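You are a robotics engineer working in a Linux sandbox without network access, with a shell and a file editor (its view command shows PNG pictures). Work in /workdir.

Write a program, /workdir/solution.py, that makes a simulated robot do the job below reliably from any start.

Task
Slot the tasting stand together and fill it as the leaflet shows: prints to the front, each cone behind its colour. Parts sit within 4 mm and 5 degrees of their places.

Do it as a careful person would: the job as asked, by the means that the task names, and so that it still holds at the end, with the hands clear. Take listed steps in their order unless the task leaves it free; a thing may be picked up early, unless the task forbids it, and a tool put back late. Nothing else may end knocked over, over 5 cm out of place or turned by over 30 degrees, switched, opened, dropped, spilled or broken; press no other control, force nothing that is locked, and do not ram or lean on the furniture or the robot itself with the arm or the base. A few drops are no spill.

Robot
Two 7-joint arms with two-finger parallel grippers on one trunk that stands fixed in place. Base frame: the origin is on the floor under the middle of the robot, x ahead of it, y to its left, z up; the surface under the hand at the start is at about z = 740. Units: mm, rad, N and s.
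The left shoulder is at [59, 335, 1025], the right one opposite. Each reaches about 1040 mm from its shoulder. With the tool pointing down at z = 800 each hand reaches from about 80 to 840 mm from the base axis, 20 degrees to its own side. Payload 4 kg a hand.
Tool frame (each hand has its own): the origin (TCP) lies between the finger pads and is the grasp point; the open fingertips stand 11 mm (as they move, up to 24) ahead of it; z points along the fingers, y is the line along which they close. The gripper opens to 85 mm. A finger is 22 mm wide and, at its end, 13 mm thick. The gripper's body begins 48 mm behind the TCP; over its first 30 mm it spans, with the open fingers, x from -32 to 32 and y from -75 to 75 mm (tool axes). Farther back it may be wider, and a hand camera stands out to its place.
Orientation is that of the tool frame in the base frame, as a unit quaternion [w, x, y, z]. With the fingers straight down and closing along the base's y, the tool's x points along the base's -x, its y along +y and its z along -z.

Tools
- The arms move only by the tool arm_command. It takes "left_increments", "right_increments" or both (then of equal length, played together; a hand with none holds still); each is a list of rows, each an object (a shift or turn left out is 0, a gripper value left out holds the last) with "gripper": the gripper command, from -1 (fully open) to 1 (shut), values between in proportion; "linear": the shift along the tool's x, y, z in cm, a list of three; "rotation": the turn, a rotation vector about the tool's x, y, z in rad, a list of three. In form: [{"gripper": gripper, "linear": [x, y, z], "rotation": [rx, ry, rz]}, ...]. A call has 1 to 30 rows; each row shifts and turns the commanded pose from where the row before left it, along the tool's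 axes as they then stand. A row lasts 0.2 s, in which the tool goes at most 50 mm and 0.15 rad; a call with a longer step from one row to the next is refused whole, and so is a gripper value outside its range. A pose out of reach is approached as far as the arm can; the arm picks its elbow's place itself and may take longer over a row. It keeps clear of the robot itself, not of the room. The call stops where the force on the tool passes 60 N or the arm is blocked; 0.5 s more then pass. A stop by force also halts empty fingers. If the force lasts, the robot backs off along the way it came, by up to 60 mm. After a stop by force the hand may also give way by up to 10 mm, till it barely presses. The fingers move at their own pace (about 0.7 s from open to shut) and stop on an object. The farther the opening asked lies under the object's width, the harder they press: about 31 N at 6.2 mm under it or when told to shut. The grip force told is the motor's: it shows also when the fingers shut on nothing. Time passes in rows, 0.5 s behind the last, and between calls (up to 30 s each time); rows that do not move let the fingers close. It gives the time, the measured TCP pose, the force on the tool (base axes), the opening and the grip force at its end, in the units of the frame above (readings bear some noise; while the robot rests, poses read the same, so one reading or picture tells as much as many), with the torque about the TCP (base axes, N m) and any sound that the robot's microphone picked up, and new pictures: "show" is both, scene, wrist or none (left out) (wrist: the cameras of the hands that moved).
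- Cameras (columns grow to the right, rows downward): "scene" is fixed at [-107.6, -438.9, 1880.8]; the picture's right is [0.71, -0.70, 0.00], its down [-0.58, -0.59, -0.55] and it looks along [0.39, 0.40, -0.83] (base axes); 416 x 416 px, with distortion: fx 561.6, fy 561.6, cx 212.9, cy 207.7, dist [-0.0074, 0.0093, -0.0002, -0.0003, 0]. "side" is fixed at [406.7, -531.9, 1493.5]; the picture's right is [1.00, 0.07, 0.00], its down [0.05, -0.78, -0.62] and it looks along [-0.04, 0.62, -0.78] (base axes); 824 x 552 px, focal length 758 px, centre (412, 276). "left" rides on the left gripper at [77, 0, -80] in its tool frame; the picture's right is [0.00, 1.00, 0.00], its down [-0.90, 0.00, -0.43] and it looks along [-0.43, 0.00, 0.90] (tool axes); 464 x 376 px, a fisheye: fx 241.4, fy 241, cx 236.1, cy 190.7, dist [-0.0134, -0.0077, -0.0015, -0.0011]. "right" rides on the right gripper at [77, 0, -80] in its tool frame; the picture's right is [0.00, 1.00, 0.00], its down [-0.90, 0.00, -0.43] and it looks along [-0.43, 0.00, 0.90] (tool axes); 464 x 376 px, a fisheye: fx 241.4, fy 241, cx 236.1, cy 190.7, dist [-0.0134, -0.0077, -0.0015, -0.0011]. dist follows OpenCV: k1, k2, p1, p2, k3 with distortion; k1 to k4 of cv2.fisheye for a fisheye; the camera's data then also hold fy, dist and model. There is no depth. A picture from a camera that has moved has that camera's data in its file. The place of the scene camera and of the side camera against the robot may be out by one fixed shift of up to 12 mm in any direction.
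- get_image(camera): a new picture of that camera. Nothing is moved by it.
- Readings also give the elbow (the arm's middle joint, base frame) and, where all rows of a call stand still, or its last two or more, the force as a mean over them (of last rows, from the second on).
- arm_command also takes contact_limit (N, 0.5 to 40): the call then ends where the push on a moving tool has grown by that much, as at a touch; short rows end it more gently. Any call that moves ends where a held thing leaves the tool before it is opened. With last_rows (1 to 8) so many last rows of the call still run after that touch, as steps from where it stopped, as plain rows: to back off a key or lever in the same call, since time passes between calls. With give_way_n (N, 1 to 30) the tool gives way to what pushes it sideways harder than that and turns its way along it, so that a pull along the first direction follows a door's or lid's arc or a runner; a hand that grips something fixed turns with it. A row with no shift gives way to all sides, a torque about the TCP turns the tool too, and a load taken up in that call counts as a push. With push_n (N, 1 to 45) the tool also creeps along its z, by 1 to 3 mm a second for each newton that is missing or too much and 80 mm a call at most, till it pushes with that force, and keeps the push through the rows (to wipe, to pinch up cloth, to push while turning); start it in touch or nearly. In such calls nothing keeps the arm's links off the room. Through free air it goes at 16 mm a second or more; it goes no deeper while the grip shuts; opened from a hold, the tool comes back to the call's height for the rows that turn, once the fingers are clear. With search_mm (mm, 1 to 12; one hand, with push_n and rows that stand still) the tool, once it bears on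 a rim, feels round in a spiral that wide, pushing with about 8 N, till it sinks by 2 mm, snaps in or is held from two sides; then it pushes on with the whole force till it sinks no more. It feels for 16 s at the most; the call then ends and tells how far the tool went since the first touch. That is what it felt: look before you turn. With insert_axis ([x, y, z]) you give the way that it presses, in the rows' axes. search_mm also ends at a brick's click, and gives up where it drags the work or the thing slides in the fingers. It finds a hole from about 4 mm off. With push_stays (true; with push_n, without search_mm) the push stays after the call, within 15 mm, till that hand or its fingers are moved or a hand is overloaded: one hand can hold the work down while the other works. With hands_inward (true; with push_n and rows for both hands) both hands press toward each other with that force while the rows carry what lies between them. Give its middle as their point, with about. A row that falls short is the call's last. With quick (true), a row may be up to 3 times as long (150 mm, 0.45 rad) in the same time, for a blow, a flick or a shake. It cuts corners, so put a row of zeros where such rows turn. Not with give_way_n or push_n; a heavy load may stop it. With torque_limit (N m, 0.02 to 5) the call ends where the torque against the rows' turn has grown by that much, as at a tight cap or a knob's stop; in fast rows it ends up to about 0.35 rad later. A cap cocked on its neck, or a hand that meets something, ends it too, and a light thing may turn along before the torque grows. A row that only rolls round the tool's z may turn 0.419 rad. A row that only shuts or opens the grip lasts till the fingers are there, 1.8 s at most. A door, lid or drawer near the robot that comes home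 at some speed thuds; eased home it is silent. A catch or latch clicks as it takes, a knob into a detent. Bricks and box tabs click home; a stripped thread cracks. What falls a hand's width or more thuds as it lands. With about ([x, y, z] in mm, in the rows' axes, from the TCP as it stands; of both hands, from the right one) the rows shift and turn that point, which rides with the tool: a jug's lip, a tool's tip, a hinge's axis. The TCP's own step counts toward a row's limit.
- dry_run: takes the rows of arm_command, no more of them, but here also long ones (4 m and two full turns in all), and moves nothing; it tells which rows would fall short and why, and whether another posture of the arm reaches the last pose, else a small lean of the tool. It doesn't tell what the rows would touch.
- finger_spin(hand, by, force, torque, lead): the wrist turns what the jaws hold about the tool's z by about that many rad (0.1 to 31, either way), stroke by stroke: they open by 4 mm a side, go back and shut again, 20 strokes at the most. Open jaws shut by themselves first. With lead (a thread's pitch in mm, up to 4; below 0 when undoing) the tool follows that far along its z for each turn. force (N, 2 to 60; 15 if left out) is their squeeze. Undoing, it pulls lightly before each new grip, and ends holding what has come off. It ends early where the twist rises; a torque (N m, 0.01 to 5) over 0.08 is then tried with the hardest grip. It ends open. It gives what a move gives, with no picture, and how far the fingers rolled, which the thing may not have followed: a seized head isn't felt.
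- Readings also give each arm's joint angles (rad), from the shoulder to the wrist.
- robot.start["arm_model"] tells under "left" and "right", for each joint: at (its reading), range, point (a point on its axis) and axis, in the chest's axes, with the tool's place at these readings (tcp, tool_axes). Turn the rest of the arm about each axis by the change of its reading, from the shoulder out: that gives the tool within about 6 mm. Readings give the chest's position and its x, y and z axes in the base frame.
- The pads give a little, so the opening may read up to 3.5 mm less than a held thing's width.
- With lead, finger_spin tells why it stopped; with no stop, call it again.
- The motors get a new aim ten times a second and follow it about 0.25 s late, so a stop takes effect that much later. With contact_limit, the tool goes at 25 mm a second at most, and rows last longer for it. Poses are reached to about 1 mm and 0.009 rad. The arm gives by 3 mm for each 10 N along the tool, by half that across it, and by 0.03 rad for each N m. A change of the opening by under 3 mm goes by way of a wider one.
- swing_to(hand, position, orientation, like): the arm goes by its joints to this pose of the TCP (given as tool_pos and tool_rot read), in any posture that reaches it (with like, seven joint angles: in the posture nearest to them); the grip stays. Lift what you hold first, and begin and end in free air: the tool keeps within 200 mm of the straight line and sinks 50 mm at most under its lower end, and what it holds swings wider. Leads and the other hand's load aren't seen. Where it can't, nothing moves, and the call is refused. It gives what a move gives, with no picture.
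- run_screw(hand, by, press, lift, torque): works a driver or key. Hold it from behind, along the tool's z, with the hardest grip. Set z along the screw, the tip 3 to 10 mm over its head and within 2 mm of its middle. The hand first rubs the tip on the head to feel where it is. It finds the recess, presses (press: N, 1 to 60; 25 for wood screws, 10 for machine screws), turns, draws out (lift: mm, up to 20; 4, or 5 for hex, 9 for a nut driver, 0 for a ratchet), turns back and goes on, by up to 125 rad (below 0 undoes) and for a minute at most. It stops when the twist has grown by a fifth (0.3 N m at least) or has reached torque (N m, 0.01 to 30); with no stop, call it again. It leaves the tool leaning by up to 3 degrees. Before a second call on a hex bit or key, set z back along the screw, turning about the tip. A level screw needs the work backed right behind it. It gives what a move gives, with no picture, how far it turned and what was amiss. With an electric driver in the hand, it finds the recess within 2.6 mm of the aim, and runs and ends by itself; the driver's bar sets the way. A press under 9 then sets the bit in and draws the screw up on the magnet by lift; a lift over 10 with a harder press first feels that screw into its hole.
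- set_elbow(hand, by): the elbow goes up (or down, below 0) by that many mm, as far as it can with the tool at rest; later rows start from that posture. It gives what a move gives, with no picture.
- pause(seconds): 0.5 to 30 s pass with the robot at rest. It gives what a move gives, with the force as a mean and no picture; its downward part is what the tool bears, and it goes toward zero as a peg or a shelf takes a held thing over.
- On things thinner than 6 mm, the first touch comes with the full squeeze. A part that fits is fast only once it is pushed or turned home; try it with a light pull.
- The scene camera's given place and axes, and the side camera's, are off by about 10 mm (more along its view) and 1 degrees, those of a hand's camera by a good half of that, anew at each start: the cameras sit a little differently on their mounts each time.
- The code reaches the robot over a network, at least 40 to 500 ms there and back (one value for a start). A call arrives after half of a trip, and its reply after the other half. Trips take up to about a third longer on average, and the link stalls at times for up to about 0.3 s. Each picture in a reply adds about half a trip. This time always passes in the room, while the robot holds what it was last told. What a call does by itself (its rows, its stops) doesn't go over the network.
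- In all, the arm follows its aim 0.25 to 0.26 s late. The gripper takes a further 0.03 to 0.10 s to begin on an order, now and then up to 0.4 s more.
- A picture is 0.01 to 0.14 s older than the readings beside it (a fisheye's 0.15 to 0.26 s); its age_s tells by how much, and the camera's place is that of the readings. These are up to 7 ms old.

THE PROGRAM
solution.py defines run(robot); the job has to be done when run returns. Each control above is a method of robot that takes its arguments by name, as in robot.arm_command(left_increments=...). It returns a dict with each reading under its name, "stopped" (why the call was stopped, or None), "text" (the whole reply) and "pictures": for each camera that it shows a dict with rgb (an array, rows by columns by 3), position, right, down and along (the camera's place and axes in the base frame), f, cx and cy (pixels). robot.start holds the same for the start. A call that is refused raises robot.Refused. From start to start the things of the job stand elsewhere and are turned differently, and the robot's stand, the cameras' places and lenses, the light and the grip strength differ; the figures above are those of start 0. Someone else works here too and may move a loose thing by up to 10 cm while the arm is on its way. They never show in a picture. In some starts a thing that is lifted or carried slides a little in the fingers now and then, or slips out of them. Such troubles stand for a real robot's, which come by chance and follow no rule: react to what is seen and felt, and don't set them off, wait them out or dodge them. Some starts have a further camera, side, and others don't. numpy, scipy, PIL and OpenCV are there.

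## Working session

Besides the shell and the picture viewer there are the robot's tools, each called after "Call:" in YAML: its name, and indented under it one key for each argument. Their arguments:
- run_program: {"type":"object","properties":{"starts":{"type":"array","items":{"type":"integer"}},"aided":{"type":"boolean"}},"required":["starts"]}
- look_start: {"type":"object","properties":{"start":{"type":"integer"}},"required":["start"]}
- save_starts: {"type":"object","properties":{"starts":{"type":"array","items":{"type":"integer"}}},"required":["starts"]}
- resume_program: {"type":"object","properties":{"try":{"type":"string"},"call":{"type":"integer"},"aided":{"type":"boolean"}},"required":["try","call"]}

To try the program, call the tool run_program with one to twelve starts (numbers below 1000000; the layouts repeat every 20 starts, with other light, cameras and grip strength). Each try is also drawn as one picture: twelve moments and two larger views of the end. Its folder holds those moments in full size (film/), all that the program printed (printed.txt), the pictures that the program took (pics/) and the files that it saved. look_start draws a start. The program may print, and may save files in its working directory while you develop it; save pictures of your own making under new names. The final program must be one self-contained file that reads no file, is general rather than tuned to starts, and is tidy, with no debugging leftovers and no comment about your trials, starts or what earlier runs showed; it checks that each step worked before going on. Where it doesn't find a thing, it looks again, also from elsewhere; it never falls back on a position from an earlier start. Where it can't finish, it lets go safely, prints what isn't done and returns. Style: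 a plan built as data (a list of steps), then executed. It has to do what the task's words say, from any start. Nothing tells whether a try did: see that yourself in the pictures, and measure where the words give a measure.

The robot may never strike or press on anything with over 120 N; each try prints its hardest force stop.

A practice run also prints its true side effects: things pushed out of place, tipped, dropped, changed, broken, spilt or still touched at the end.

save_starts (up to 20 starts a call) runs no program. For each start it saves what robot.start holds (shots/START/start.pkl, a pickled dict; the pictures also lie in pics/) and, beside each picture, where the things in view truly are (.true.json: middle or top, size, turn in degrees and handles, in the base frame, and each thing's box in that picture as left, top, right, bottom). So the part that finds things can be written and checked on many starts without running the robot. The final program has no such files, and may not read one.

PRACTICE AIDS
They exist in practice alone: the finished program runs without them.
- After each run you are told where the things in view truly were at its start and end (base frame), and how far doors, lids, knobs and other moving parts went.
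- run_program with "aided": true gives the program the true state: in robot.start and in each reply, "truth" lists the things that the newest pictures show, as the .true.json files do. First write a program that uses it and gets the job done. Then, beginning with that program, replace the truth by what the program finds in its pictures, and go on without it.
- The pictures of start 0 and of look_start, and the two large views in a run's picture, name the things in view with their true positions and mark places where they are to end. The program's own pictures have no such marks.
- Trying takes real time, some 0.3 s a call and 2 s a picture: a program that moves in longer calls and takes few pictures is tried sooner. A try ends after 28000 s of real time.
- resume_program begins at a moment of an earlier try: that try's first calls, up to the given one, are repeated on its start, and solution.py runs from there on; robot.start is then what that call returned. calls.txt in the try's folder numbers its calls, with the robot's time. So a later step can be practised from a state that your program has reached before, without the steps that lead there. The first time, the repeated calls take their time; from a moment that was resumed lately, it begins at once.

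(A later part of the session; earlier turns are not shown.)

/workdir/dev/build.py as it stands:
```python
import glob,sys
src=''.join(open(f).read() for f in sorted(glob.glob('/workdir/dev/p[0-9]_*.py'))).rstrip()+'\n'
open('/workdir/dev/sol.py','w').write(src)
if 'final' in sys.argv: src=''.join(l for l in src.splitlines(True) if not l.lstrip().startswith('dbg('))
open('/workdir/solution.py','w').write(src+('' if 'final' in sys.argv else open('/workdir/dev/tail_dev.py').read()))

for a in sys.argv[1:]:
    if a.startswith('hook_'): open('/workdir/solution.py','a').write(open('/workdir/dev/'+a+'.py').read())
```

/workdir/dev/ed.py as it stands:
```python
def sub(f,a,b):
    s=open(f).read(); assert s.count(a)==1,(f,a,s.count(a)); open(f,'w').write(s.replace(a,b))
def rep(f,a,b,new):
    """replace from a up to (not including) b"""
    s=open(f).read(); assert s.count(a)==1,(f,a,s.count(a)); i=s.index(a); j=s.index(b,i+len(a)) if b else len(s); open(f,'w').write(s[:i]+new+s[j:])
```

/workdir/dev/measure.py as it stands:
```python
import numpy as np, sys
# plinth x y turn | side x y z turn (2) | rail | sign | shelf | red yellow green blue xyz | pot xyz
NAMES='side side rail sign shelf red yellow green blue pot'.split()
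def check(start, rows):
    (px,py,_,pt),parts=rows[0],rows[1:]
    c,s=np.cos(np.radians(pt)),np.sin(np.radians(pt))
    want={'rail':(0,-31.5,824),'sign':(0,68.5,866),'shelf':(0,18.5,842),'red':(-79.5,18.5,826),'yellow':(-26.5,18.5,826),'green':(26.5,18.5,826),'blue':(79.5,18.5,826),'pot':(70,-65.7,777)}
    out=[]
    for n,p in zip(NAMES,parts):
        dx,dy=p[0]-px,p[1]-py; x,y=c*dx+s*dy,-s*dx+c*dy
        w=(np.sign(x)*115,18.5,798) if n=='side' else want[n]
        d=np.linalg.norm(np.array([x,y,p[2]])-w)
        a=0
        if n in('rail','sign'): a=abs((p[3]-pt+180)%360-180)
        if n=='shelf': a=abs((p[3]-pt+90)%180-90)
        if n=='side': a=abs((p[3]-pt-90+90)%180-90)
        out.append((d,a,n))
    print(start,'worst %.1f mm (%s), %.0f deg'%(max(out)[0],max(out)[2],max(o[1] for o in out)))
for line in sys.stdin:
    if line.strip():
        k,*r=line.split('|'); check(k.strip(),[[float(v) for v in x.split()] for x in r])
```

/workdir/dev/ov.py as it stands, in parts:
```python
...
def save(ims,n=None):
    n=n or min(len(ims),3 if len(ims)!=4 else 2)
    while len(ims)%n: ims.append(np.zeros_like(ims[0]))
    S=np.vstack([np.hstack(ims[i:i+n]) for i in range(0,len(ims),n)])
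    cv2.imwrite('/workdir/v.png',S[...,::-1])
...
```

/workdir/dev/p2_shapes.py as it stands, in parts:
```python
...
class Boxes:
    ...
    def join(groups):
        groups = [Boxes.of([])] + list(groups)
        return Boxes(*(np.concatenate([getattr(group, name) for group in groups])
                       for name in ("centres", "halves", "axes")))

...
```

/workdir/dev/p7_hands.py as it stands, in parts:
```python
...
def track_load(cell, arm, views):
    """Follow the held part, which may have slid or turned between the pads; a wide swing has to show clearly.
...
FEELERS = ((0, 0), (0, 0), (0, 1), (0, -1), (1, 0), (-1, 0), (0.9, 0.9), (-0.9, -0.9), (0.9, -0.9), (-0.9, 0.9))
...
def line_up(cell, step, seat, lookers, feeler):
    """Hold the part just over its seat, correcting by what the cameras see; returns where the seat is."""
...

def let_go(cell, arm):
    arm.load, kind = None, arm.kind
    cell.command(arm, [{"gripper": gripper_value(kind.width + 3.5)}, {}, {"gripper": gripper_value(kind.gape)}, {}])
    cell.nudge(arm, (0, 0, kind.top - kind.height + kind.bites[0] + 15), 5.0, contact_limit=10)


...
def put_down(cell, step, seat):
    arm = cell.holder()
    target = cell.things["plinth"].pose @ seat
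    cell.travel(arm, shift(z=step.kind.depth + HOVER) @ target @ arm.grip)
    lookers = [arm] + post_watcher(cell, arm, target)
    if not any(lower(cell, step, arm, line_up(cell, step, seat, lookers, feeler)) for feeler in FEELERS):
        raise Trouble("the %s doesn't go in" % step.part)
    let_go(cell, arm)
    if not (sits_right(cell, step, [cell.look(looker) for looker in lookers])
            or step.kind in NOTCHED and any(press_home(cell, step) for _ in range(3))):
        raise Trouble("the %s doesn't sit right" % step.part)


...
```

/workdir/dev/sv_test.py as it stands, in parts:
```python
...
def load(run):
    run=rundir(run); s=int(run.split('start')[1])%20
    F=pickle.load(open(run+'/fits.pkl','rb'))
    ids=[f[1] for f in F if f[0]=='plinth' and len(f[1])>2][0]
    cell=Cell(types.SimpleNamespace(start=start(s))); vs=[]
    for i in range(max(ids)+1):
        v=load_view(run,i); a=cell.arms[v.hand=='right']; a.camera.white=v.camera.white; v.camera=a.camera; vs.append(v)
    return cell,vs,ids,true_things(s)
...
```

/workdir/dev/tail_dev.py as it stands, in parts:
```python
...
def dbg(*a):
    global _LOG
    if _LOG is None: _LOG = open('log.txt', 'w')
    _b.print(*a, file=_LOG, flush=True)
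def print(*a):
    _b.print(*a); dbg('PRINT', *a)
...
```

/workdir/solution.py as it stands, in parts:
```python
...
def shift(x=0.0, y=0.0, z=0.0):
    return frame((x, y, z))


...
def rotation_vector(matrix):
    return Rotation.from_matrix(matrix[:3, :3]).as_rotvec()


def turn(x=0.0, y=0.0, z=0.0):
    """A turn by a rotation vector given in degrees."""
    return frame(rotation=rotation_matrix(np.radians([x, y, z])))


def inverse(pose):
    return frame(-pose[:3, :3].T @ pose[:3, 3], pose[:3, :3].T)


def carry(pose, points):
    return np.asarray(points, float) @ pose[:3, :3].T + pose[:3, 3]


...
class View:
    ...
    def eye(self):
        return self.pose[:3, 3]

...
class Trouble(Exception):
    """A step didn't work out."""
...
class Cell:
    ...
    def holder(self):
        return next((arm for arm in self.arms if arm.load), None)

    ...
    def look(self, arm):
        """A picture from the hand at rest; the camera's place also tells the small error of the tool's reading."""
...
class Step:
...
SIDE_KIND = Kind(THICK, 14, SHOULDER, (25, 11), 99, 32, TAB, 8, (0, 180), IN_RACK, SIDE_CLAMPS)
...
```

```bash
cd /workdir/dev; sed -n 261,265p p2_shapes.py; python3 - <<'EOF'
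import re,glob
def nums(l): return [float(v) for v in re.findall(r'-?\d+\.?\d*(?:e-?\d+)?', l)]
for f in sorted(glob.glob('/workdir/runs/0[2-4]*/log.txt')):
    step=None; rows=[]; last=None; pend=None; out={}
    for l in open(f):
        if l.startswith('STEP'): step=l[5:].strip()
        if not step or 'side' not in step: continue
        s=l.strip()
        if s.startswith('off'):
            v=nums(s)
            if pend is not None: pend.append(v[4]); pend=None
        if s.startswith('short'):
            v=nums(s); r=v[:3]; out.setdefault(step,[]).append(r); pend=r if v[0]>7.5 else None
    for k,v in out.items():
        if len(v)>1: print(f.split('/')[3],k[:5],' '.join('(%.0f x%.1f y%.1f%s)'%(r[0],r[1],r[2],' p%.1f'%r[3] if len(r)>3 else '') for r in v))
EOF
```

```text
SIDE = Board("wood", mirrored([(40, 2), (40, 16), (66, 16), (66, 87.5), (63, 90.5), (56.3, 90.5), (53.3, 87.5),
                               (53.3, 70.5), (46.7, 70.5), (46.7, 87.5), (43.7, 90.5), (12, 90.5), (12, 96),
                               (9, 99)]), THICK, True,
             [(-40, 40, -3, 3, 0, TAB), (-66, 66, -3, 3, TAB, 70), (-46.7, 46.7, -3, 3, 70, SHOULDER),
              (-12, 12, -3, 3, SHOULDER, 99)] + both_sides([(53.3, 66, -3, 3, 70, SHOULDER)]), spacing=4.0)
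020_start9 rear  (14 x-1.0 y-0.3 p0.2) (-1 x-0.2 y0.1)
021_start0 rear  (16 x0.9 y-0.5 p-0.3) (1 x0.0 y-0.4)
021_start16 front (-1 x0.1 y-0.1) (-2 x-0.6 y0.5)
022_start48 front (12 x-0.1 y0.0 p-0.1) (0 x0.7 y0.3)
022_start51 rear  (13 x-0.5 y0.3 p-0.1) (13 x0.3 y0.6 p-0.5) (13 x-0.2 y0.2 p-0.2) (-2 x-0.3 y0.4)
025_start300011 front (12 x1.5 y-1.6 p0.1) (-3 x-0.3 y-0.2)
025_start52 front (13 x0.3 y-0.5 p-0.2) (-2 x0.0 y0.4)
025_start53 front (13 x0.1 y0.1 p-0.2) (14 x-0.7 y0.9 p-0.4) (14 x-0.3 y0.4 p-0.2) (13 x0.3 y1.1 p-0.1) (13 x-0.7 y0.3 p0.0) (14 x-1.0 y1.1 p-0.2) (14 x-0.7 y0.9 p-0.2) (14 x-0.2 y0.2 p-0.1) (-1 x0.2 y0.8)
025_start54 rear  (15 x-0.5 y-0.3 p-0.1) (15 x-0.3 y-0.8 p0.0) (-1 x-0.3 y0.7)
025_start56 front (-1 x0.3 y-0.1) (-1 x1.1 y0.3)
025_start59 front (12 x-0.3 y0.7 p0.1) (-2 x1.0 y0.3)
026_start58 front (14 x1.9 y0.7 p-0.1) (0 x-0.4 y0.4)
027_start61 rear  (13 x1.0 y0.2 p-0.5) (-2 x-0.8 y0.0)
027_start63 front (10 x1.8 y-0.1 p3.3) (12 x0.9 y0.4 p3.1) (-0 x1.3 y-1.0)
027_start68 rear  (14 x-0.4 y0.6 p0.0) (-2 x0.4 y0.3)
029_start63 front (10 x3.2 y-0.2 p3.6) (-1 x0.2 y-0.4)
038_start1042 rear  (14 x0.3 y0.2 p-0.3) (0 x0.9 y-0.3)
038_start1059 rear  (14 x-2.2 y-0.8 p-0.2) (13 x0.5 y0.3 p-0.2) (14 x-0.6 y0.5 p-0.3) (-1 x-0.2 y-0.1)
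038_start1109 rear  (12 x1.3 y0.3 p-0.4) (-0 x0.2 y0.2)
038_start1127 front (14 x-0.5 y-0.3 p-2.1) (0 x0.8 y0.1)
038_start72 front (13 x0.6 y-1.7 p0.2) (-2 x0.7 y0.7)
040_start1077 front (15 x-2.1 y-0.3 p0.2) (0 x0.2 y0.6)
041_start1077 rear  (13 x-0.5 y0.7 p-0.2) (-1 x-1.0 y-0.1)
047_start103 front (13 x1.8 y-0.5 p1.2) (14 x-0.4 y-0.8 p1.1) (13 x1.9 y-0.9 p1.7) (15 x0.7 y0.2 p0.5) (11 x4.4 y-0.5 p3.8) (13 x1.1 y-0.1 p1.4) (11 x0.8 y-0.7 p3.1) (12 x0.6 y0.4 p2.0) (14 x0.4 y0.2 p-0.1) (14 x1.2 y-0.6 p0.3) (14 x-0.4 y-1.3 p-0.3) (14 x-0.8 y0.7 p0.7) (11 x3.1 y-0.5 p3.3) (15 x0.6 y-0.4 p-0.4) (14 x0.9 y-0.7 p0.3) (13 x-0.8 y0.0 p1.5) (12 x1.1 y-0.6 p3.2) (15 x1.0 y-1.6 p-0.1) (14 x0.6 y0.5 p0.6) (11 x0.4 y-0.9 p0.0) (13 x0.6 y0.1 p2.1) (12 x2.0 y0.1 p2.1) (11 x4.1 y-1.0 p3.4) (13 x0.2 y0.4 p1.3) (15 x-0.4 y-2.4 p-0.3) (12 x1.8 y0.5 p3.2) (11 x3.5 y-1.0 p2.3) (15 x-0.3 y-1.4 p0.3) (15 x0.3 y-1.1 p0.1) (11 x2.2 y-0.7 p3.5) (14 x-0.1 y-0.4 p0.7) (12 x1.3 y-0.3 p3.4) (12 x0.8 y-0.7 p2.2) (15 x0.7 y-1.1 p0.1) (12 x1.5 y0.1 p2.9) (13 x1.2 y-0.7 p0.1) (15 x0.5 y-0.3 p-0.8) (14 x-1.3 y-0.7 p-0.0) (15 x0.6 y0.7 p0.1) (15 x0.9 y-1.2 p0.5) (14 x0.3 y0.1 p1.6) (0 x1.1 y0.4)
```

```bash
cd /workdir/dev; cat > /tmp/e2.py <<'EOF'
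from ed import sub
sub('p7_hands.py', '''def let_go(cell, arm):
''', '''def tipping(cell, arm, target, lookers):
    """Which end of the held board has sunk against the other: 1 or -1 along its x, or 0 if it is still level."""
    track_load(cell, arm, [cell.look(looker) for looker in lookers])
    pitch = math.degrees(rotation_vector(inverse(target) @ arm.load.pose)[1])
    dbg('   tipped', round(pitch, 1))
    return math.copysign(1, pitch) if abs(pitch) > 0.9 else 0


def feel_in(cell, step, seat, lookers):
    """Try the seat, then places round it. A side board whose tab catches on its slot's end tips the way to go."""
    arm, misses, along = cell.holder(), 0, 0.0
    for _ in FEELERS:
        x, y = FEELERS[misses]
        target = line_up(cell, step, seat, lookers, (x + along, y))
        if lower(cell, step, arm, target):
            return
        way = tipping(cell, arm, target, lookers) if step.kind is SIDE_KIND else 0
        if way and abs(along + way) <= 4:
            along += way
        else:
            misses += 1
    raise Trouble("the %s doesn't go in" % step.part)


def let_go(cell, arm):
''')
sub('p7_hands.py', '''    if not any(lower(cell, step, arm, line_up(cell, step, seat, lookers, feeler)) for feeler in FEELERS):
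        raise Trouble("the %s doesn't go in" % step.part)
''', '''    feel_in(cell, step, seat, lookers)
''')
EOF
PYTHONPATH=. python3 /tmp/e2.py; python3 build.py final; awk 'length>120{print FILENAME": "FNR}' ../solution.py; grep -c dbg ../solution.py; cd /workdir; python3 - <<'EOF'
import solution as s, numpy as np, types
# flow check of feel_in with a mock slot 2 mm further along +x, for both turns of the seat
for ang,true in ((0,2.0),(180,-2.0),(0,0.0)):
    part=types.SimpleNamespace(pose=np.eye(4)); arm=types.SimpleNamespace(load=part)
    cell=types.SimpleNamespace(holder=lambda:arm, look=lambda a:None); tried=[]
    seat=s.turn(z=ang); hole=s.shift(true,0,0)
    s.line_up=lambda c,st,se,l,f:(tried.append(f), se@s.shift(*f))[1]
    def lower(c,st,a,t):
        dx=(s.inverse(t)@hole)[0,3]
        part.pose=t@s.turn(y=2*np.sign(dx)); 
        assert abs(dx)<.6 or s.carry(s.inverse(t)@part.pose,(40*np.sign(dx),0,0))[2]<0
        return abs(dx)<.6
    s.lower=lower; s.track_load=lambda *a:None
    s.feel_in(cell,s.Step('x',s.SIDE_KIND,seat),seat,[arm]); print(ang,true,tried)
EOF
rm -rf /workdir/__pycache__; mkdir -p dev/bak/048; cp dev/p[0-9]_*.py solution.py dev/bak/048/
```

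```text
0
0 2.0 [(0.0, 0), (1.0, 0), (2.0, 0)]
180 -2.0 [(0.0, 0), (1.0, 0), (2.0, 0)]
0 0.0 [(0.0, 0)]
```

Call:
run_program:
  starts: [103,123,143,101,104,105,106,108,109,110,112,116]

```text
start 103: the program ran to its end; ended at 1100 s after 372 calls; force stops 0; side effects: none; picture: runs/048_start103/film.png
truly, at the start (base frame, mm): stand plinth middle [580.0, -62.0, 752.0], turned -86.0 degrees; side board middle [571.0, 259.0, 795.0], turned -83.0 degrees; side board middle [612.0, 265.0, 795.0], turned -83.0 degrees; label rail middle [529.0, 254.0, 771.0], turned -83.0 degrees; sign board middle [654.0, 270.0, 813.0], turned -83.0 degrees; cone shelf middle [429.0, 227.0, 757.0], turned -87.0 degrees; red sample cone middle [596.0, -308.0, 806.0], turned -98.0 degrees; yellow sample cone middle [446.0, -288.0, 806.0], turned -98.0 degrees; green sample cone middle [672.0, -318.0, 806.0], turned -98.0 degrees; blue sample cone middle [521.0, -298.0, 806.0], turned -98.0 degrees; toothpick pot middle [391.0, -54.0, 769.0], turned -167.0 degrees; cone carrier middle [559.0, -303.0, 782.0], turned -98.0 degrees; shelf rest middle [429.0, 227.0, 747.0], turned -87.0 degrees; burnt heating bar middle [436.0, -495.0, 756.0], turned -90.0 degrees; card rest middle [436.0, -495.0, 746.0], turned -90.0 degrees; thumb nut middle [616.0, -544.0, 803.0], turned -90.0 degrees
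truly, at the end (base frame, mm): stand plinth middle [580.0, -62.0, 752.0], turned -86.0 degrees; side board middle [606.0, -176.0, 798.0], turned 4.0 degrees; side board middle [590.0, 54.0, 798.0], turned -176.0 degrees; label rail middle [548.0, -65.0, 824.0], turned -86.0 degrees; sign board middle [648.0, -58.0, 866.0], turned -86.0 degrees; cone shelf middle [598.0, -61.0, 842.0], turned 94.0 degrees; red sample cone middle [592.0, 19.0, 826.0], turned -86.0 degrees; yellow sample cone middle [596.0, -34.0, 825.0], turned -108.0 degrees; green sample cone middle [600.0, -88.0, 825.0], turned 177.0 degrees; blue sample cone middle [603.0, -140.0, 826.0], turned -57.0 degrees; toothpick pot middle [519.0, -137.0, 777.0], turned -103.0 degrees; red snack pot middle [430.0, 673.0, 765.0], turned -87.0 degrees; pink snack pot middle [430.0, 560.0, 765.0], turned -88.0 degrees; blue snack pot middle [430.0, 784.0, 765.0], turned -94.0 degrees; burnt heating bar middle [436.0, -495.0, 756.0], turned -90.0 degrees; red scrap tray middle [439.0, -775.0, 751.0], turned -90.0 degrees
The stand is built and filled.

start 123: the program ran to its end; ended at 927 s after 328 calls; force stops 0; side effects: none; picture: runs/048_start123/film.png
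truly, at the start (base frame, mm): stand plinth middle [580.0, -62.0, 752.0], turned -86.0 degrees; side board middle [571.0, 259.0, 795.0], turned -83.0 degrees; side board middle [612.0, 265.0, 795.0], turned -83.0 degrees; label rail middle [529.0, 254.0, 771.0], turned -83.0 degrees; sign board middle [654.0, 270.0, 813.0], turned -83.0 degrees; cone shelf middle [429.0, 227.0, 757.0], turned -87.0 degrees; red sample cone middle [596.0, -308.0, 806.0], turned -98.0 degrees; yellow sample cone middle [446.0, -288.0, 806.0], turned -98.0 degrees; green sample cone middle [672.0, -318.0, 806.0], turned -98.0 degrees; blue sample cone middle [521.0, -298.0, 806.0], turned -98.0 degrees; toothpick pot middle [391.0, -54.0, 769.0], turned -167.0 degrees; cone carrier middle [559.0, -303.0, 782.0], turned -98.0 degrees; shelf rest middle [429.0, 227.0, 747.0], turned -87.0 degrees; board rest middle [592.0, 262.0, 752.0], turned -83.0 degrees; burnt heating bar middle [436.0, -495.0, 756.0], turned -90.0 degrees; card rest middle [436.0, -495.0, 746.0], turned -90.0 degrees
truly, at the end (base frame, mm): stand plinth middle [580.0, -63.0, 752.0], turned -86.0 degrees; side board middle [606.0, -176.0, 798.0], turned -176.0 degrees; side board middle [591.0, 53.0, 798.0], turned -176.0 degrees; label rail middle [549.0, -65.0, 824.0], turned -86.0 degrees; sign board middle [648.0, -58.0, 866.0], turned -86.0 degrees; cone shelf middle [598.0, -62.0, 842.0], turned -86.0 degrees; red sample cone middle [592.0, 18.0, 826.0], turned -86.0 degrees; yellow sample cone middle [596.0, -35.0, 826.0], turned -85.0 degrees; green sample cone middle [600.0, -89.0, 826.0], turned -86.0 degrees; blue sample cone middle [603.0, -141.0, 826.0], turned -101.0 degrees; toothpick pot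 middle [519.0, -136.0, 777.0], turned -103.0 degrees; pink snack pot middle [430.0, 560.0, 765.0], turned -88.0 degrees; burnt heating bar middle [436.0, -495.0, 756.0], turned -90.0 degrees; red scrap tray middle [439.0, -775.0, 751.0], turned -90.0 degrees; card rest middle [436.0, -495.0, 746.0], turned -90.0 degrees; press arm middle [616.0, -645.0, 827.0], turned -90.0 degrees
The stand is built and filled.

start 143: the program ran to its end; ended at 867 s after 354 calls; force stops 0; side effects: none; picture: runs/048_start143/film.png
truly, at the start (base frame, mm): stand plinth middle [580.0, -62.0, 752.0], turned -86.0 degrees; side board middle [571.0, 259.0, 795.0], turned -83.0 degrees; side board middle [612.0, 265.0, 795.0], turned -83.0 degrees; label rail middle [529.0, 254.0, 771.0], turned -83.0 degrees; sign board middle [654.0, 270.0, 813.0], turned -83.0 degrees; cone shelf middle [429.0, 227.0, 757.0], turned -87.0 degrees; red sample cone middle [596.0, -308.0, 806.0], turned -98.0 degrees; yellow sample cone middle [446.0, -288.0, 806.0], turned -98.0 degrees; green sample cone middle [672.0, -318.0, 806.0], turned -98.0 degrees; blue sample cone middle [521.0, -298.0, 806.0], turned -98.0 degrees; toothpick pot middle [391.0, -54.0, 769.0], turned -167.0 degrees; cone carrier middle [559.0, -303.0, 782.0], turned -98.0 degrees; shelf rest middle [429.0, 227.0, 747.0], turned -87.0 degrees; board rest middle [592.0, 262.0, 752.0], turned -83.0 degrees; burnt heating bar middle [436.0, -495.0, 756.0], turned -90.0 degrees; card rest middle [436.0, -495.0, 746.0], turned -90.0 degrees
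truly, at the end (base frame, mm): stand plinth middle [580.0, -62.0, 752.0], turned -86.0 degrees; side board middle [607.0, -176.0, 798.0], turned -176.0 degrees; side board middle [590.0, 54.0, 798.0], turned 4.0 degrees; label rail middle [548.0, -64.0, 824.0], turned -86.0 degrees; sign board middle [648.0, -58.0, 866.0], turned -86.0 degrees; cone shelf middle [598.0, -60.0, 842.0], turned -86.0 degrees; red sample cone middle [592.0, 19.0, 826.0], turned -102.0 degrees; yellow sample cone middle [596.0, -33.0, 826.0], turned -102.0 degrees; green sample cone middle [600.0, -87.0, 826.0], turned -131.0 degrees; blue sample cone middle [604.0, -140.0, 826.0], turned -58.0 degrees; toothpick pot middle [520.0, -136.0, 777.0], turned -105.0 degrees; red snack pot middle [430.0, 673.0, 765.0], turned -87.0 degrees; pink snack pot middle [430.0, 560.0, 765.0], turned -88.0 degrees; blue snack pot middle [430.0, 784.0, 765.0], turned -94.0 degrees; burnt heating bar middle [436.0, -495.0, 756.0], turned -90.0 degrees; red scrap tray middle [439.0, -775.0, 751.0], turned -90.0 degrees
The stand is built and filled.

start 101: the program ran to its end; ended at 867 s after 330 calls; force stops 0; side effects: none; picture: runs/048_start101/film.png
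truly, at the start (base frame, mm): stand plinth middle [550.0, -31.0, 752.0], turned -84.0 degrees; side board middle [539.0, 325.0, 795.0], turned -83.0 degrees; side board middle [581.0, 330.0, 795.0], turned -83.0 degrees; label rail middle [497.0, 320.0, 771.0], turned -83.0 degrees; sign board middle [622.0, 335.0, 813.0], turned -83.0 degrees; cone shelf middle [377.0, 233.0, 757.0], turned -102.0 degrees; red sample cone middle [544.0, -280.0, 806.0], turned -96.0 degrees; yellow sample cone middle [392.0, -264.0, 806.0], turned -96.0 degrees; green sample cone middle [619.0, -287.0, 806.0], turned -96.0 degrees; blue sample cone middle [468.0, -272.0, 806.0], turned -96.0 degrees; toothpick pot middle [404.0, -19.0, 769.0], turned 77.0 degrees; board rest middle [560.0, 328.0, 752.0], turned -83.0 degrees; shelf rest middle [377.0, 233.0, 747.0], turned -102.0 degrees; cone carrier middle [506.0, -276.0, 782.0], turned -96.0 degrees; seed jar middle [421.0, 500.0, 763.0], turned -90.0 degrees; jar lid middle [521.0, 500.0, 746.0], turned 90.0 degrees
truly, at the end (base frame, mm): stand plinth middle [550.0, -30.0, 752.0], turned -84.0 degrees; side board middle [581.0, -143.0, 798.0], turned -174.0 degrees; side board middle [556.0, 86.0, 798.0], turned -174.0 degrees; label rail middle [519.0, -34.0, 824.0], turned -84.0 degrees; sign board middle [618.0, -23.0, 866.0], turned -84.0 degrees; cone shelf middle [569.0, -28.0, 842.0], turned 96.0 degrees; red sample cone middle [560.0, 51.0, 826.0], turned -84.0 degrees; yellow sample cone middle [566.0, -1.0, 826.0], turned 36.0 degrees; green sample cone middle [571.0, -55.0, 826.0], turned -84.0 degrees; blue sample cone middle [578.0, -107.0, 826.0], turned -100.0 degrees; toothpick pot middle [493.0,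 -107.0, 777.0], turned 143.0 degrees; pink snack pot middle [380.0, 610.0, 765.0], turned -88.0 degrees; red snack pot middle [380.0, 723.0, 765.0], turned -87.0 degrees; red scrap tray middle [389.0, -725.0, 751.0], turned -90.0 degrees; press arm middle [566.0, -595.0, 827.0], turned -90.0 degrees; seed jar middle [421.0, 500.0, 763.0], turned -90.0 degrees
The stand is built and filled.

start 104: the program ran to its end; ended at 892 s after 333 calls; force stops 0; side effects: none; picture: runs/048_start104/film.png
truly, at the start (base frame, mm): stand plinth middle [502.0, -74.0, 752.0], turned -98.0 degrees; side board middle [482.0, 262.0, 795.0], turned -92.0 degrees; side board middle [524.0, 261.0, 795.0], turned -92.0 degrees; label rail middle [440.0, 263.0, 771.0], turned -92.0 degrees; sign board middle [566.0, 259.0, 813.0], turned -92.0 degrees; cone shelf middle [321.0, 263.0, 757.0], turned -81.0 degrees; red sample cone middle [467.0, -315.0, 806.0], turned -93.0 degrees; yellow sample cone middle [316.0, -308.0, 806.0], turned -93.0 degrees; green sample cone middle [543.0, -318.0, 806.0], turned -93.0 degrees; blue sample cone middle [392.0, -312.0, 806.0], turned -93.0 degrees; toothpick pot middle [323.0, -132.0, 769.0], turned 104.0 degrees; cone carrier middle [430.0, -313.0, 782.0], turned -93.0 degrees; board rest middle [503.0, 261.0, 752.0], turned -92.0 degrees; leaflet middle [742.0, -43.0, 873.0], turned -88.0 degrees; shelf rest middle [321.0, 263.0, 747.0], turned -81.0 degrees; burnt heating bar middle [336.0, -495.0, 756.0], turned -90.0 degrees
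truly, at the end (base frame, mm): stand plinth middle [502.0, -75.0, 752.0], turned -98.0 degrees; side board middle [506.0, -191.0, 798.0], turned -8.0 degrees; side board middle [535.0, 37.0, 798.0], turned 172.0 degrees; label rail middle [471.0, -71.0, 824.0], turned -97.0 degrees; sign board middle [570.0, -84.0, 866.0], turned -97.0 degrees; cone shelf middle [521.0, -78.0, 842.0], turned -97.0 degrees; red sample cone middle [531.0, 1.0, 826.0], turned -54.0 degrees; yellow sample cone middle [525.0, -51.0, 826.0], turned 93.0 degrees; green sample cone middle [517.0, -104.0, 826.0], turned 22.0 degrees; blue sample cone middle [511.0, -156.0, 826.0], turned -8.0 degrees; toothpick pot middle [427.0, -135.0, 777.0], turned -54.0 degrees; red snack pot middle [330.0, 673.0, 765.0], turned -87.0 degrees; pink snack pot middle [330.0, 560.0, 765.0], turned -88.0 degrees; press arm middle [516.0, -645.0, 827.0], turned -90.0 degrees; blue snack pot middle [330.0, 784.0, 765.0], turned -94.0 degrees; burnt heating bar middle [336.0, -495.0, 756.0], turned -90.0 degrees
The stand is built and filled.

start 105: the program ran to its end; ended at 959 s after 346 calls; force stops 0; side effects: none; picture: runs/048_start105/film.png
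truly, at the start (base frame, mm): stand plinth middle [580.0, -11.0, 752.0], turned -88.0 degrees; side board middle [516.0, 288.0, 795.0], turned -82.0 degrees; side board middle [557.0, 294.0, 795.0], turned -82.0 degrees; label rail middle [474.0, 282.0, 771.0], turned -82.0 degrees; sign board middle [599.0, 300.0, 813.0], turned -82.0 degrees; cone shelf middle [370.0, 212.0, 757.0], turned -101.0 degrees; red sample cone middle [568.0, -278.0, 806.0], turned -96.0 degrees; yellow sample cone middle [417.0, -263.0, 806.0], turned -96.0 degrees; green sample cone middle [644.0, -285.0, 806.0], turned -96.0 degrees; blue sample cone middle [492.0, -270.0, 806.0], turned -96.0 degrees; toothpick pot middle [432.0, -51.0, 769.0], turned 36.0 degrees; board rest middle [537.0, 291.0, 752.0], turned -82.0 degrees; cone carrier middle [530.0, -274.0, 782.0], turned -96.0 degrees; shelf rest middle [370.0, 212.0, 747.0], turned -101.0 degrees; burnt heating bar middle [386.0, -445.0, 756.0], turned -90.0 degrees; card rest middle [386.0, -445.0, 746.0], turned -90.0 degrees
truly, at the end (base frame, mm): stand plinth middle [581.0, -12.0, 752.0], turned -87.0 degrees; side board middle [605.0, -126.0, 798.0], turned 3.0 degrees; side board middle [594.0, 104.0, 798.0], turned 3.0 degrees; label rail middle [550.0, -13.0, 824.0], turned -87.0 degrees; sign board middle [649.0, -8.0, 866.0], turned -87.0 degrees; cone shelf middle [599.0, -11.0, 842.0], turned -87.0 degrees; red sample cone middle [595.0, 69.0, 826.0], turned -73.0 degrees; yellow sample cone middle [597.0, 15.0, 826.0], turned -103.0 degrees; green sample cone middle [600.0, -38.0, 826.0], turned -87.0 degrees; blue sample cone middle [603.0, -90.0, 826.0], turned -57.0 degrees; toothpick pot middle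 [519.0, -85.0, 777.0], turned -171.0 degrees; pink snack pot middle [380.0, 610.0, 765.0], turned -88.0 degrees; red snack pot middle [380.0, 723.0, 765.0], turned -87.0 degrees; red scrap tray middle [389.0, -725.0, 751.0], turned -90.0 degrees; seed jar middle [421.0, 500.0, 763.0], turned -90.0 degrees; press arm middle [566.0, -595.0, 827.0], turned -90.0 degrees
The stand is built and filled.

start 106: the program ran to its end; ended at 1013 s after 348 calls; force stops 0; side effects: none; picture: runs/048_start106/film.png
truly, at the start (base frame, mm): stand plinth middle [405.0, 36.0, 752.0], turned -96.0 degrees; side board middle [449.0, 365.0, 795.0], turned -79.0 degrees; side board middle [490.0, 373.0, 795.0], turned -79.0 degrees; label rail middle [408.0, 357.0, 771.0], turned -79.0 degrees; sign board middle [532.0, 381.0, 813.0], turned -79.0 degrees; cone shelf middle [302.0, 333.0, 757.0], turned -81.0 degrees; red sample cone middle [448.0, -192.0, 806.0], turned -91.0 degrees; yellow sample cone middle [296.0, -190.0, 806.0], turned -91.0 degrees; green sample cone middle [524.0, -193.0, 806.0], turned -91.0 degrees; blue sample cone middle [372.0, -191.0, 806.0], turned -91.0 degrees; toothpick pot middle [354.0, -287.0, 769.0], turned -110.0 degrees; cone carrier middle [410.0, -192.0, 782.0], turned -91.0 degrees; board rest middle [470.0, 369.0, 752.0], turned -79.0 degrees; shelf rest middle [302.0, 333.0, 747.0], turned -81.0 degrees; leaflet middle [685.0, -51.0, 873.0], turned -88.0 degrees; burnt heating bar middle [286.0, -395.0, 756.0], turned -90.0 degrees
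truly, at the end (base frame, mm): stand plinth middle [405.0, 36.0, 752.0], turned -96.0 degrees; side board middle [412.0, -80.0, 798.0], turned -6.0 degrees; side board middle [434.0, 148.0, 798.0], turned -6.0 degrees; label rail middle [374.0, 39.0, 824.0], turned -95.0 degrees; sign board middle [473.0, 29.0, 866.0], turned -96.0 degrees; cone shelf middle [423.0, 34.0, 842.0], turned -96.0 degrees; red sample cone middle [431.0, 114.0, 826.0], turned 129.0 degrees; yellow sample cone middle [426.0, 61.0, 826.0], turned 85.0 degrees; green sample cone middle [420.0, 8.0, 826.0], turned 9.0 degrees; blue sample cone middle [415.0, -44.0, 825.0], turned -28.0 degrees; toothpick pot middle [332.0, -27.0, 777.0], turned 108.0 degrees; press arm middle [466.0, -545.0, 827.0], turned -90.0 degrees; pink snack pot middle [280.0, 660.0, 765.0], turned -88.0 degrees; seed jar middle [321.0, 550.0, 763.0], turned -90.0 degrees; red scrap tray middle [289.0, -675.0, 751.0], turned -90.0 degrees; teal snack pot middle [393.0, 660.0, 765.0], turned -94.0 degrees
Trying the rear side board again: the fingers met something beside the rear side board.
The stand is built and filled.

start 108: the program ran to its end; ended at 873 s after 334 calls; force stops 0; side effects: none; picture: runs/048_start108/film.png
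truly, at the start (base frame, mm): stand plinth middle [401.0, -36.0, 752.0], turned -90.0 degrees; side board middle [452.0, 291.0, 795.0], turned -75.0 degrees; side board middle [493.0, 302.0, 795.0], turned -75.0 degrees; label rail middle [412.0, 280.0, 771.0], turned -75.0 degrees; sign board middle [533.0, 313.0, 813.0], turned -75.0 degrees; cone shelf middle [275.0, 291.0, 757.0], turned -80.0 degrees; red sample cone middle [439.0, -235.0, 806.0], turned -90.0 degrees; yellow sample cone middle [287.0, -235.0, 806.0], turned -90.0 degrees; green sample cone middle [515.0, -235.0, 806.0], turned -90.0 degrees; blue sample cone middle [363.0, -235.0, 806.0], turned -90.0 degrees; toothpick pot middle [453.0, -327.0, 769.0], turned -130.0 degrees; cone carrier middle [401.0, -235.0, 782.0], turned -90.0 degrees; leaflet middle [695.0, -20.0, 873.0], turned -90.0 degrees; board rest middle [473.0, 297.0, 752.0], turned -75.0 degrees; shelf rest middle [275.0, 291.0, 747.0], turned -80.0 degrees; burnt heating bar middle [286.0, -445.0, 756.0], turned -90.0 degrees
truly, at the end (base frame, mm): stand plinth middle [401.0, -36.0, 752.0], turned -90.0 degrees; side board middle [419.0, -150.0, 798.0], turned 0.0 degrees; side board middle [419.0, 79.0, 798.0], turned 180.0 degrees; label rail middle [370.0, -35.0, 824.0], turned -90.0 degrees; sign board middle [469.0, -36.0, 866.0], turned -90.0 degrees; cone shelf middle [420.0, -35.0, 842.0], turned -90.0 degrees; red sample cone middle [419.0, 45.0, 826.0], turned -45.0 degrees; yellow sample cone middle [420.0, -8.0, 826.0], turned 75.0 degrees; green sample cone middle [419.0, -62.0, 826.0], turned 17.0 degrees; blue sample cone middle [420.0, -114.0, 826.0], turned 0.0 degrees; toothpick pot middle [335.0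, -106.0, 777.0], turned -54.0 degrees; press arm middle [466.0, -595.0, 827.0], turned -90.0 degrees; cloth cover middle [466.0, -610.0, 798.0], turned -90.0 degrees; teal snack pot middle [393.0, 610.0, 765.0], turned -94.0 degrees; thumb nut middle [466.0, -726.0, 803.0], turned -90.0 degrees; red scrap tray middle [289.0, -725.0, 751.0], turned -90.0 degrees
The stand is built and filled.

start 109: the program ran to its end; ended at 1036 s after 340 calls; force stops 0; side effects: none; picture: runs/048_start109/film.png
truly, at the start (base frame, mm): stand plinth middle [477.0, 4.0, 752.0], turned -15.0 degrees; side board middle [506.0, 278.0, 795.0], turned -80.0 degrees; side board middle [547.0, 286.0, 795.0], turned -80.0 degrees; label rail middle [465.0, 271.0, 771.0], turned -80.0 degrees; sign board middle [589.0, 293.0, 813.0], turned -80.0 degrees; cone shelf middle [314.0, 298.0, 757.0], turned -83.0 degrees; red sample cone middle [464.0, -211.0, 806.0], turned -98.0 degrees; yellow sample cone middle [313.0, -191.0, 806.0], turned -98.0 degrees; green sample cone middle [539.0, -221.0, 806.0], turned -98.0 degrees; blue sample cone middle [389.0, -201.0, 806.0], turned -98.0 degrees; toothpick pot middle [432.0, -358.0, 769.0], turned 11.0 degrees; cone carrier middle [426.0, -206.0, 782.0], turned -98.0 degrees; board rest middle [527.0, 282.0, 752.0], turned -80.0 degrees; shelf rest middle [314.0, 298.0, 747.0], turned -83.0 degrees; leaflet middle [747.0, 12.0, 873.0], turned -89.0 degrees; cover knob middle [556.0, 500.0, 753.0], turned 90.0 degrees
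truly, at the end (base frame, mm): stand plinth middle [477.0, 4.0, 752.0], turned -15.0 degrees; side board middle [593.0, -8.0, 798.0], turned -105.0 degrees; side board middle [371.0, 52.0, 798.0], turned 75.0 degrees; label rail middle [469.0, -26.0, 824.0], turned -15.0 degrees; sign board middle [496.0, 71.0, 866.0], turned -15.0 degrees; cone shelf middle [483.0, 22.0, 842.0], turned -15.0 degrees; red sample cone middle [406.0, 43.0, 825.0], turned -9.0 degrees; yellow sample cone middle [457.0, 29.0, 826.0], turned 150.0 degrees; green sample cone middle [508.0, 15.0, 826.0], turned -15.0 degrees; blue sample cone middle [559.0, 1.0, 826.0], turned 18.0 degrees; toothpick pot middle [527.0, -77.0, 777.0], turned 176.0 degrees; pink snack pot middle [330.0, 610.0, 765.0], turned -88.0 degrees; red snack pot middle [330.0, 722.0, 765.0], turned -87.0 degrees; press arm middle [516.0, -595.0, 827.0], turned -90.0 degrees; red scrap tray middle [339.0, -725.0, 751.0], turned -90.0 degrees; teal snack pot middle [443.0, 609.0, 765.0], turned -94.0 degrees
The stand is built and filled.

start 110: the program ran to its end; ended at 1015 s after 402 calls; force stops 0; side effects: none; picture: runs/048_start110/film.png
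truly, at the start (base frame, mm): stand plinth middle [524.0, -116.0, 752.0], turned -88.0 degrees; side board middle [478.0, 197.0, 795.0], turned -104.0 degrees; side board middle [519.0, 187.0, 795.0], turned -104.0 degrees; label rail middle [438.0, 207.0, 771.0], turned -104.0 degrees; sign board middle [560.0, 177.0, 813.0], turned -104.0 degrees; cone shelf middle [322.0, 119.0, 757.0], turned -96.0 degrees; red sample cone middle [485.0, -362.0, 806.0], turned -83.0 degrees; yellow sample cone middle [334.0, -379.0, 806.0], turned -83.0 degrees; green sample cone middle [560.0, -353.0, 806.0], turned -83.0 degrees; blue sample cone middle [409.0, -370.0, 806.0], turned -83.0 degrees; toothpick pot middle [349.0, -165.0, 769.0], turned 141.0 degrees; cone carrier middle [447.0, -366.0, 782.0], turned -83.0 degrees; board rest middle [499.0, 192.0, 752.0], turned -104.0 degrees; shelf rest middle [322.0, 119.0, 747.0], turned -96.0 degrees; burnt heating bar middle [336.0, -545.0, 756.0], turned -90.0 degrees; card rest middle [336.0, -545.0, 746.0], turned -90.0 degrees
truly, at the end (base frame, mm): stand plinth middle [525.0, -116.0, 752.0], turned -88.0 degrees; side board middle [547.0, -231.0, 798.0], turned -178.0 degrees; side board middle [539.0, -1.0, 798.0], turned -178.0 degrees; label rail middle [493.0, -117.0, 824.0], turned -88.0 degrees; sign board middle [593.0, -114.0, 866.0], turned -88.0 degrees; cone shelf middle [543.0, -115.0, 842.0], turned 92.0 degrees; red sample cone middle [539.0, -35.0, 826.0], turned 47.0 degrees; yellow sample cone middle [541.0, -88.0, 826.0], turned 92.0 degrees; green sample cone middle [544.0, -143.0, 826.0], turned 48.0 degrees; blue sample cone middle [545.0, -194.0, 826.0], turned 78.0 degrees; toothpick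 pot middle [462.0, -189.0, 777.0], turned -7.0 degrees; red snack pot middle [330.0, 622.0, 765.0], turned -87.0 degrees; blue snack pot middle [330.0, 733.0, 765.0], turned -94.0 degrees; burnt heating bar middle [336.0, -545.0, 756.0], turned -90.0 degrees; press arm middle [516.0, -695.0, 827.0], turned -90.0 degrees; pink snack pot middle [330.0, 510.0, 765.0], turned -88.0 degrees
The stand is built and filled.

start 112: the program ran to its end; ended at 1116 s after 361 calls; force stops 0; side effects: none; picture: runs/048_start112/film.png
truly, at the start (base frame, mm): stand plinth middle [519.0, -109.0, 752.0], turned -86.0 degrees; side board middle [487.0, 196.0, 795.0], turned -87.0 degrees; side board middle [529.0, 198.0, 795.0], turned -87.0 degrees; label rail middle [445.0, 195.0, 771.0], turned -87.0 degrees; sign board middle [571.0, 200.0, 813.0], turned -87.0 degrees; cone shelf middle [361.0, 199.0, 757.0], turned -97.0 degrees; red sample cone middle [487.0, -346.0, 806.0], turned -88.0 degrees; yellow sample cone middle [335.0, -351.0, 806.0], turned -88.0 degrees; green sample cone middle [563.0, -344.0, 806.0], turned -88.0 degrees; blue sample cone middle [411.0, -348.0, 806.0], turned -88.0 degrees; toothpick pot middle [385.0, -99.0, 769.0], turned -21.0 degrees; board rest middle [508.0, 197.0, 752.0], turned -87.0 degrees; cone carrier middle [449.0, -347.0, 782.0], turned -88.0 degrees; shelf rest middle [361.0, 199.0, 747.0], turned -97.0 degrees; leaflet middle [731.0, -139.0, 873.0], turned -90.0 degrees; seed jar middle [371.0, 400.0, 763.0], turned -90.0 degrees
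truly, at the end (base frame, mm): stand plinth middle [522.0, -109.0, 752.0], turned -88.0 degrees; side board middle [544.0, -223.0, 798.0], turned -178.0 degrees; side board middle [535.0, 7.0, 798.0], turned -178.0 degrees; label rail middle [490.0, -110.0, 824.0], turned -88.0 degrees; sign board middle [590.0, -106.0, 866.0], turned -88.0 degrees; cone shelf middle [539.0, -108.0, 842.0], turned 92.0 degrees; red sample cone middle [536.0, -28.0, 826.0], turned -42.0 degrees; yellow sample cone middle [538.0, -82.0, 826.0], turned 92.0 degrees; green sample cone middle [540.0, -134.0, 826.0], turned 32.0 degrees; blue sample cone middle [542.0, -187.0, 826.0], turned 62.0 degrees; toothpick pot middle [459.0, -182.0, 777.0], turned 27.0 degrees; red snack pot middle [330.0, 623.0, 765.0], turned -87.0 degrees; blue snack pot middle [330.0, 734.0, 765.0], turned -94.0 degrees; burnt heating bar middle [336.0, -545.0, 756.0], turned -90.0 degrees; press arm middle [516.0, -695.0, 827.0], turned -90.0 degrees; pink snack pot middle [330.0, 510.0, 765.0], turned -88.0 degrees
The stand is built and filled.

start 116: the program ran to its end; ended at 1255 s after 393 calls; force stops 0; side effects: none; picture: runs/048_start116/film.png
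truly, at the start (base frame, mm): stand plinth middle [594.0, -20.0, 752.0], turned -32.0 degrees; side board middle [613.0, 311.0, 795.0], turned -81.0 degrees; side board middle [654.0, 318.0, 795.0], turned -81.0 degrees; label rail middle [571.0, 304.0, 771.0], turned -81.0 degrees; sign board middle [696.0, 325.0, 813.0], turned -81.0 degrees; cone shelf middle [473.0, 292.0, 757.0], turned -89.0 degrees; red sample cone middle [625.0, -245.0, 806.0], turned -90.0 degrees; yellow sample cone middle [473.0, -245.0, 806.0], turned -90.0 degrees; green sample cone middle [701.0, -245.0, 806.0], turned -90.0 degrees; blue sample cone middle [549.0, -245.0, 806.0], turned -90.0 degrees; toothpick pot middle [445.0, -342.0, 769.0], turned -176.0 degrees; cone carrier middle [587.0, -245.0, 782.0], turned -90.0 degrees; burnt heating bar middle [486.0, -445.0, 756.0], turned -90.0 degrees; card rest middle [486.0, -445.0, 746.0], turned -90.0 degrees; thumb nut middle [666.0, -494.0, 803.0], turned -90.0 degrees; shelf rest middle [473.0, 292.0, 747.0], turned -89.0 degrees
truly, at the end (base frame, mm): stand plinth middle [593.0, -20.0, 752.0], turned -32.0 degrees; side board middle [701.0, -65.0, 798.0], turned -122.0 degrees; side board middle [505.0, 56.0, 798.0], turned 58.0 degrees; label rail middle [577.0, -47.0, 824.0], turned -32.0 degrees; sign board middle [629.0, 38.0, 866.0], turned -32.0 degrees; cone shelf middle [603.0, -4.0, 842.0], turned -32.0 degrees; red sample cone middle [536.0, 37.0, 825.0], turned -23.0 degrees; yellow sample cone middle [581.0, 10.0, 826.0], turned 78.0 degrees; green sample cone middle [626.0, -19.0, 826.0], turned 0.0 degrees; blue sample cone middle [671.0, -47.0, 826.0], turned 32.0 degrees; toothpick pot middle [618.0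, -114.0, 777.0], turned -26.0 degrees; pink snack pot middle [480.0, 610.0, 765.0], turned -88.0 degrees; red snack pot middle [480.0, 723.0, 765.0], turned -87.0 degrees; red scrap tray middle [489.0, -725.0, 751.0], turned -90.0 degrees; seed jar middle [521.0, 500.0, 763.0], turned -90.0 degrees; blue snack pot middle [480.0, 834.0, 765.0], turned -94.0 degrees
Trying the red cone again: can't make out the red cone in the hand.
Trying the red cone again: can't make out the red cone in the hand.
The stand is built and filled.
```

```bash
cd /workdir/dev; python3 measure.py <<'EOF'
103|580 -62 752 -86|606 -176 798 4|590 54 798 -176|548 -65 824 -86|648 -58 866 -86|598 -61 842 94|592 19 826 0|596 -34 825 0|600 -88 825 0|603 -140 826 0|519 -137 777 0
123|580 -63 752 -86|606 -176 798 -176|591 53 798 -176|549 -65 824 -86|648 -58 866 -86|598 -62 842 -86|592 18 826 0|596 -35 826 0|600 -89 826 0|603 -141 826 0|519 -136 777 0
143|580 -62 752 -86|607 -176 798 -176|590 54 798 4|548 -64 824 -86|648 -58 866 -86|598 -60 842 -86|592 19 826 0|596 -33 826 0|600 -87 826 0|604 -140 826 0|520 -136 777 0
101|550 -30 752 -84|581 -143 798 -174|556 86 798 -174|519 -34 824 -84|618 -23 866 -84|569 -28 842 96|560 51 826 0|566 -1 826 0|571 -55 826 0|578 -107 826 0|493 -107 777 0
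104|502 -75 752 -98|506 -191 798 -8|535 37 798 172|471 -71 824 -97|570 -84 866 -97|521 -78 842 -97|531 1 826 0|525 -51 826 0|517 -104 826 0|511 -156 826 0|427 -135 777 0
105|581 -12 752 -87|605 -126 798 3|594 104 798 3|550 -13 824 -87|649 -8 866 -87|599 -11 842 -87|595 69 826 0|597 15 826 0|600 -38 826 0|603 -90 826 0|519 -85 777 0
106|405 36 752 -96|412 -80 798 -6|434 148 798 -6|374 39 824 -95|473 29 866 -96|423 34 842 -96|431 114 826 0|426 61 826 0|420 8 826 0|415 -44 825 0|332 -27 777 0
108|401 -36 752 -90|419 -150 798 0|419 79 798 180|370 -35 824 -90|469 -36 866 -90|420 -35 842 -90|419 45 826 0|420 -8 826 0|419 -62 826 0|420 -114 826 0|335 -106 777 0
109|477 4 752 -15|593 -8 798 -105|371 52 798 75|469 -26 824 -15|496 71 866 -15|483 22 842 -15|406 43 825 0|457 29 826 0|508 15 826 0|559 1 826 0|527 -77 777 0
110|525 -116 752 -88|547 -231 798 -178|539 -1 798 -178|493 -117 824 -88|593 -114 866 -88|543 -115 842 92|539 -35 826 0|541 -88 826 0|544 -143 826 0|545 -194 826 0|462 -189 777 0
112|522 -109 752 -88|544 -223 798 -178|535 7 798 -178|490 -110 824 -88|590 -106 866 -88|539 -108 842 92|536 -28 826 0|538 -82 826 0|540 -134 826 0|542 -187 826 0|459 -182 777 0
116|593 -20 752 -32|701 -65 798 -122|505 56 798 58|577 -47 824 -32|629 38 866 -32|603 -4 842 -32|536 37 825 0|581 10 826 0|626 -19 826 0|671 -47 826 0|618 -114 777 0
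EOF
cmp /workdir/solution.py /workdir/runs/048_start116/solution.py && echo same-as-run; ls /workdir/runs/048_start116/film | head -20; python3 - <<'EOF'
from PIL import Image, ImageDraw
import glob
S=[103,123,143,101,104,105,106,108,109,110,112,116]
im=Image.new('RGB',(420*4,420*3))
for i,s in enumerate(S):
    f=sorted(glob.glob(f'/workdir/runs/048_start{s}/film/*.png'))
    f=[x for x in f if 'scene' in x] or f
    p=Image.open(f[-1]).convert('RGB'); p.thumbnail((420,420)); ImageDraw.Draw(p).text((4,4),str(s),fill='blue'); im.paste(p,(420*(i%4),420*(i//4)))
im.save('/tmp/ends048.png')
fs=sorted(glob.glob('/workdir/runs/048_start116/pics/*.png')); print(' '.join(x.split('/')[-1][:-4] for x in fs))
fs=sorted(glob.glob('/workdir/runs/048_start106/pics/*.png')); print(' '.join(x.split('/')[-1][:-4] for x in fs[:50]))
EOF
```

```text
103 worst 1.4 mm (green), 0 deg
123 worst 1.5 mm (pot), 0 deg
143 worst 1.4 mm (yellow), 0 deg
101 worst 1.3 mm (blue), 0 deg
104 worst 1.8 mm (blue), 1 deg
105 worst 1.2 mm (yellow), 0 deg
106 worst 1.5 mm (side), 1 deg
108 worst 1.6 mm (yellow), 0 deg
109 worst 1.5 mm (red), 0 deg
110 worst 1.9 mm (red), 0 deg
112 worst 1.9 mm (red), 0 deg
116 worst 1.4 mm (red), 0 deg
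same-as-run
00_0s.png
01_33s.png
02_80s.png
03_137s.png
04_207s.png
05_275s.png
06_408s.png
07_513s.png
08_708s.png
09_877s.png
10_1147s.png
11_1255s.png
000_left 000_right 000_scene 000_side 004_left 007_right 014_left 017_left 020_left 022_left 025_left 033_right 037_right 040_right 042_right 045_right 050_left 054_left 056_left 069_left 070_right 072_left 073_right 083_left 084_right 089_right 091_right 103_right 104_left 108_right 109_left 114_right 116_left 119_left 121_left 137_left 138_right 140_left 141_right 150_left 151_right 154_left 157_left 167_left 168_right 171_left 172_right 178_left 179_right 182_left 184_left 196_left 197_right 201_left 202_right 206_left 207_right 210_left 219_left 220_right 223_left 224_right 234_left 235_right 238_right 241_right 253_right 254_left 257_right 258_left 275_right 278_right 281_right 284_right 287_right 290_right 298_right 299_left 301_right 302_left 316_right 317_left 319_right 321_right 330_right 331_left 333_right 334_left 341_right 342_left 344_right 346_right 360_right 361_left 364_right 365_left 375_right 376_left 378_right 380_right 389_right 390_left 393_right 394_left 402_right 403_left 406_right 408_right 418_right 419_left 421_right 422_left 431_right 432_left 436_right 441_right
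000_left 000_right 000_scene 000_side 004_right 007_left 013_left 016_left 023_left 025_left 028_left 035_right 039_right 042_right 044_right 047_right 051_left 054_left 057_left 070_left 071_right 073_left 074_right 081_left 082_right 084_left 087_left 100_left 103_left 107_left 109_left 113_left 122_left 123_right 125_left 126_right 135_left 136_right 140_left 142_left 153_left 154_right 156_left 157_right 167_left 168_right 173_right 175_right 185_right 186_left
```

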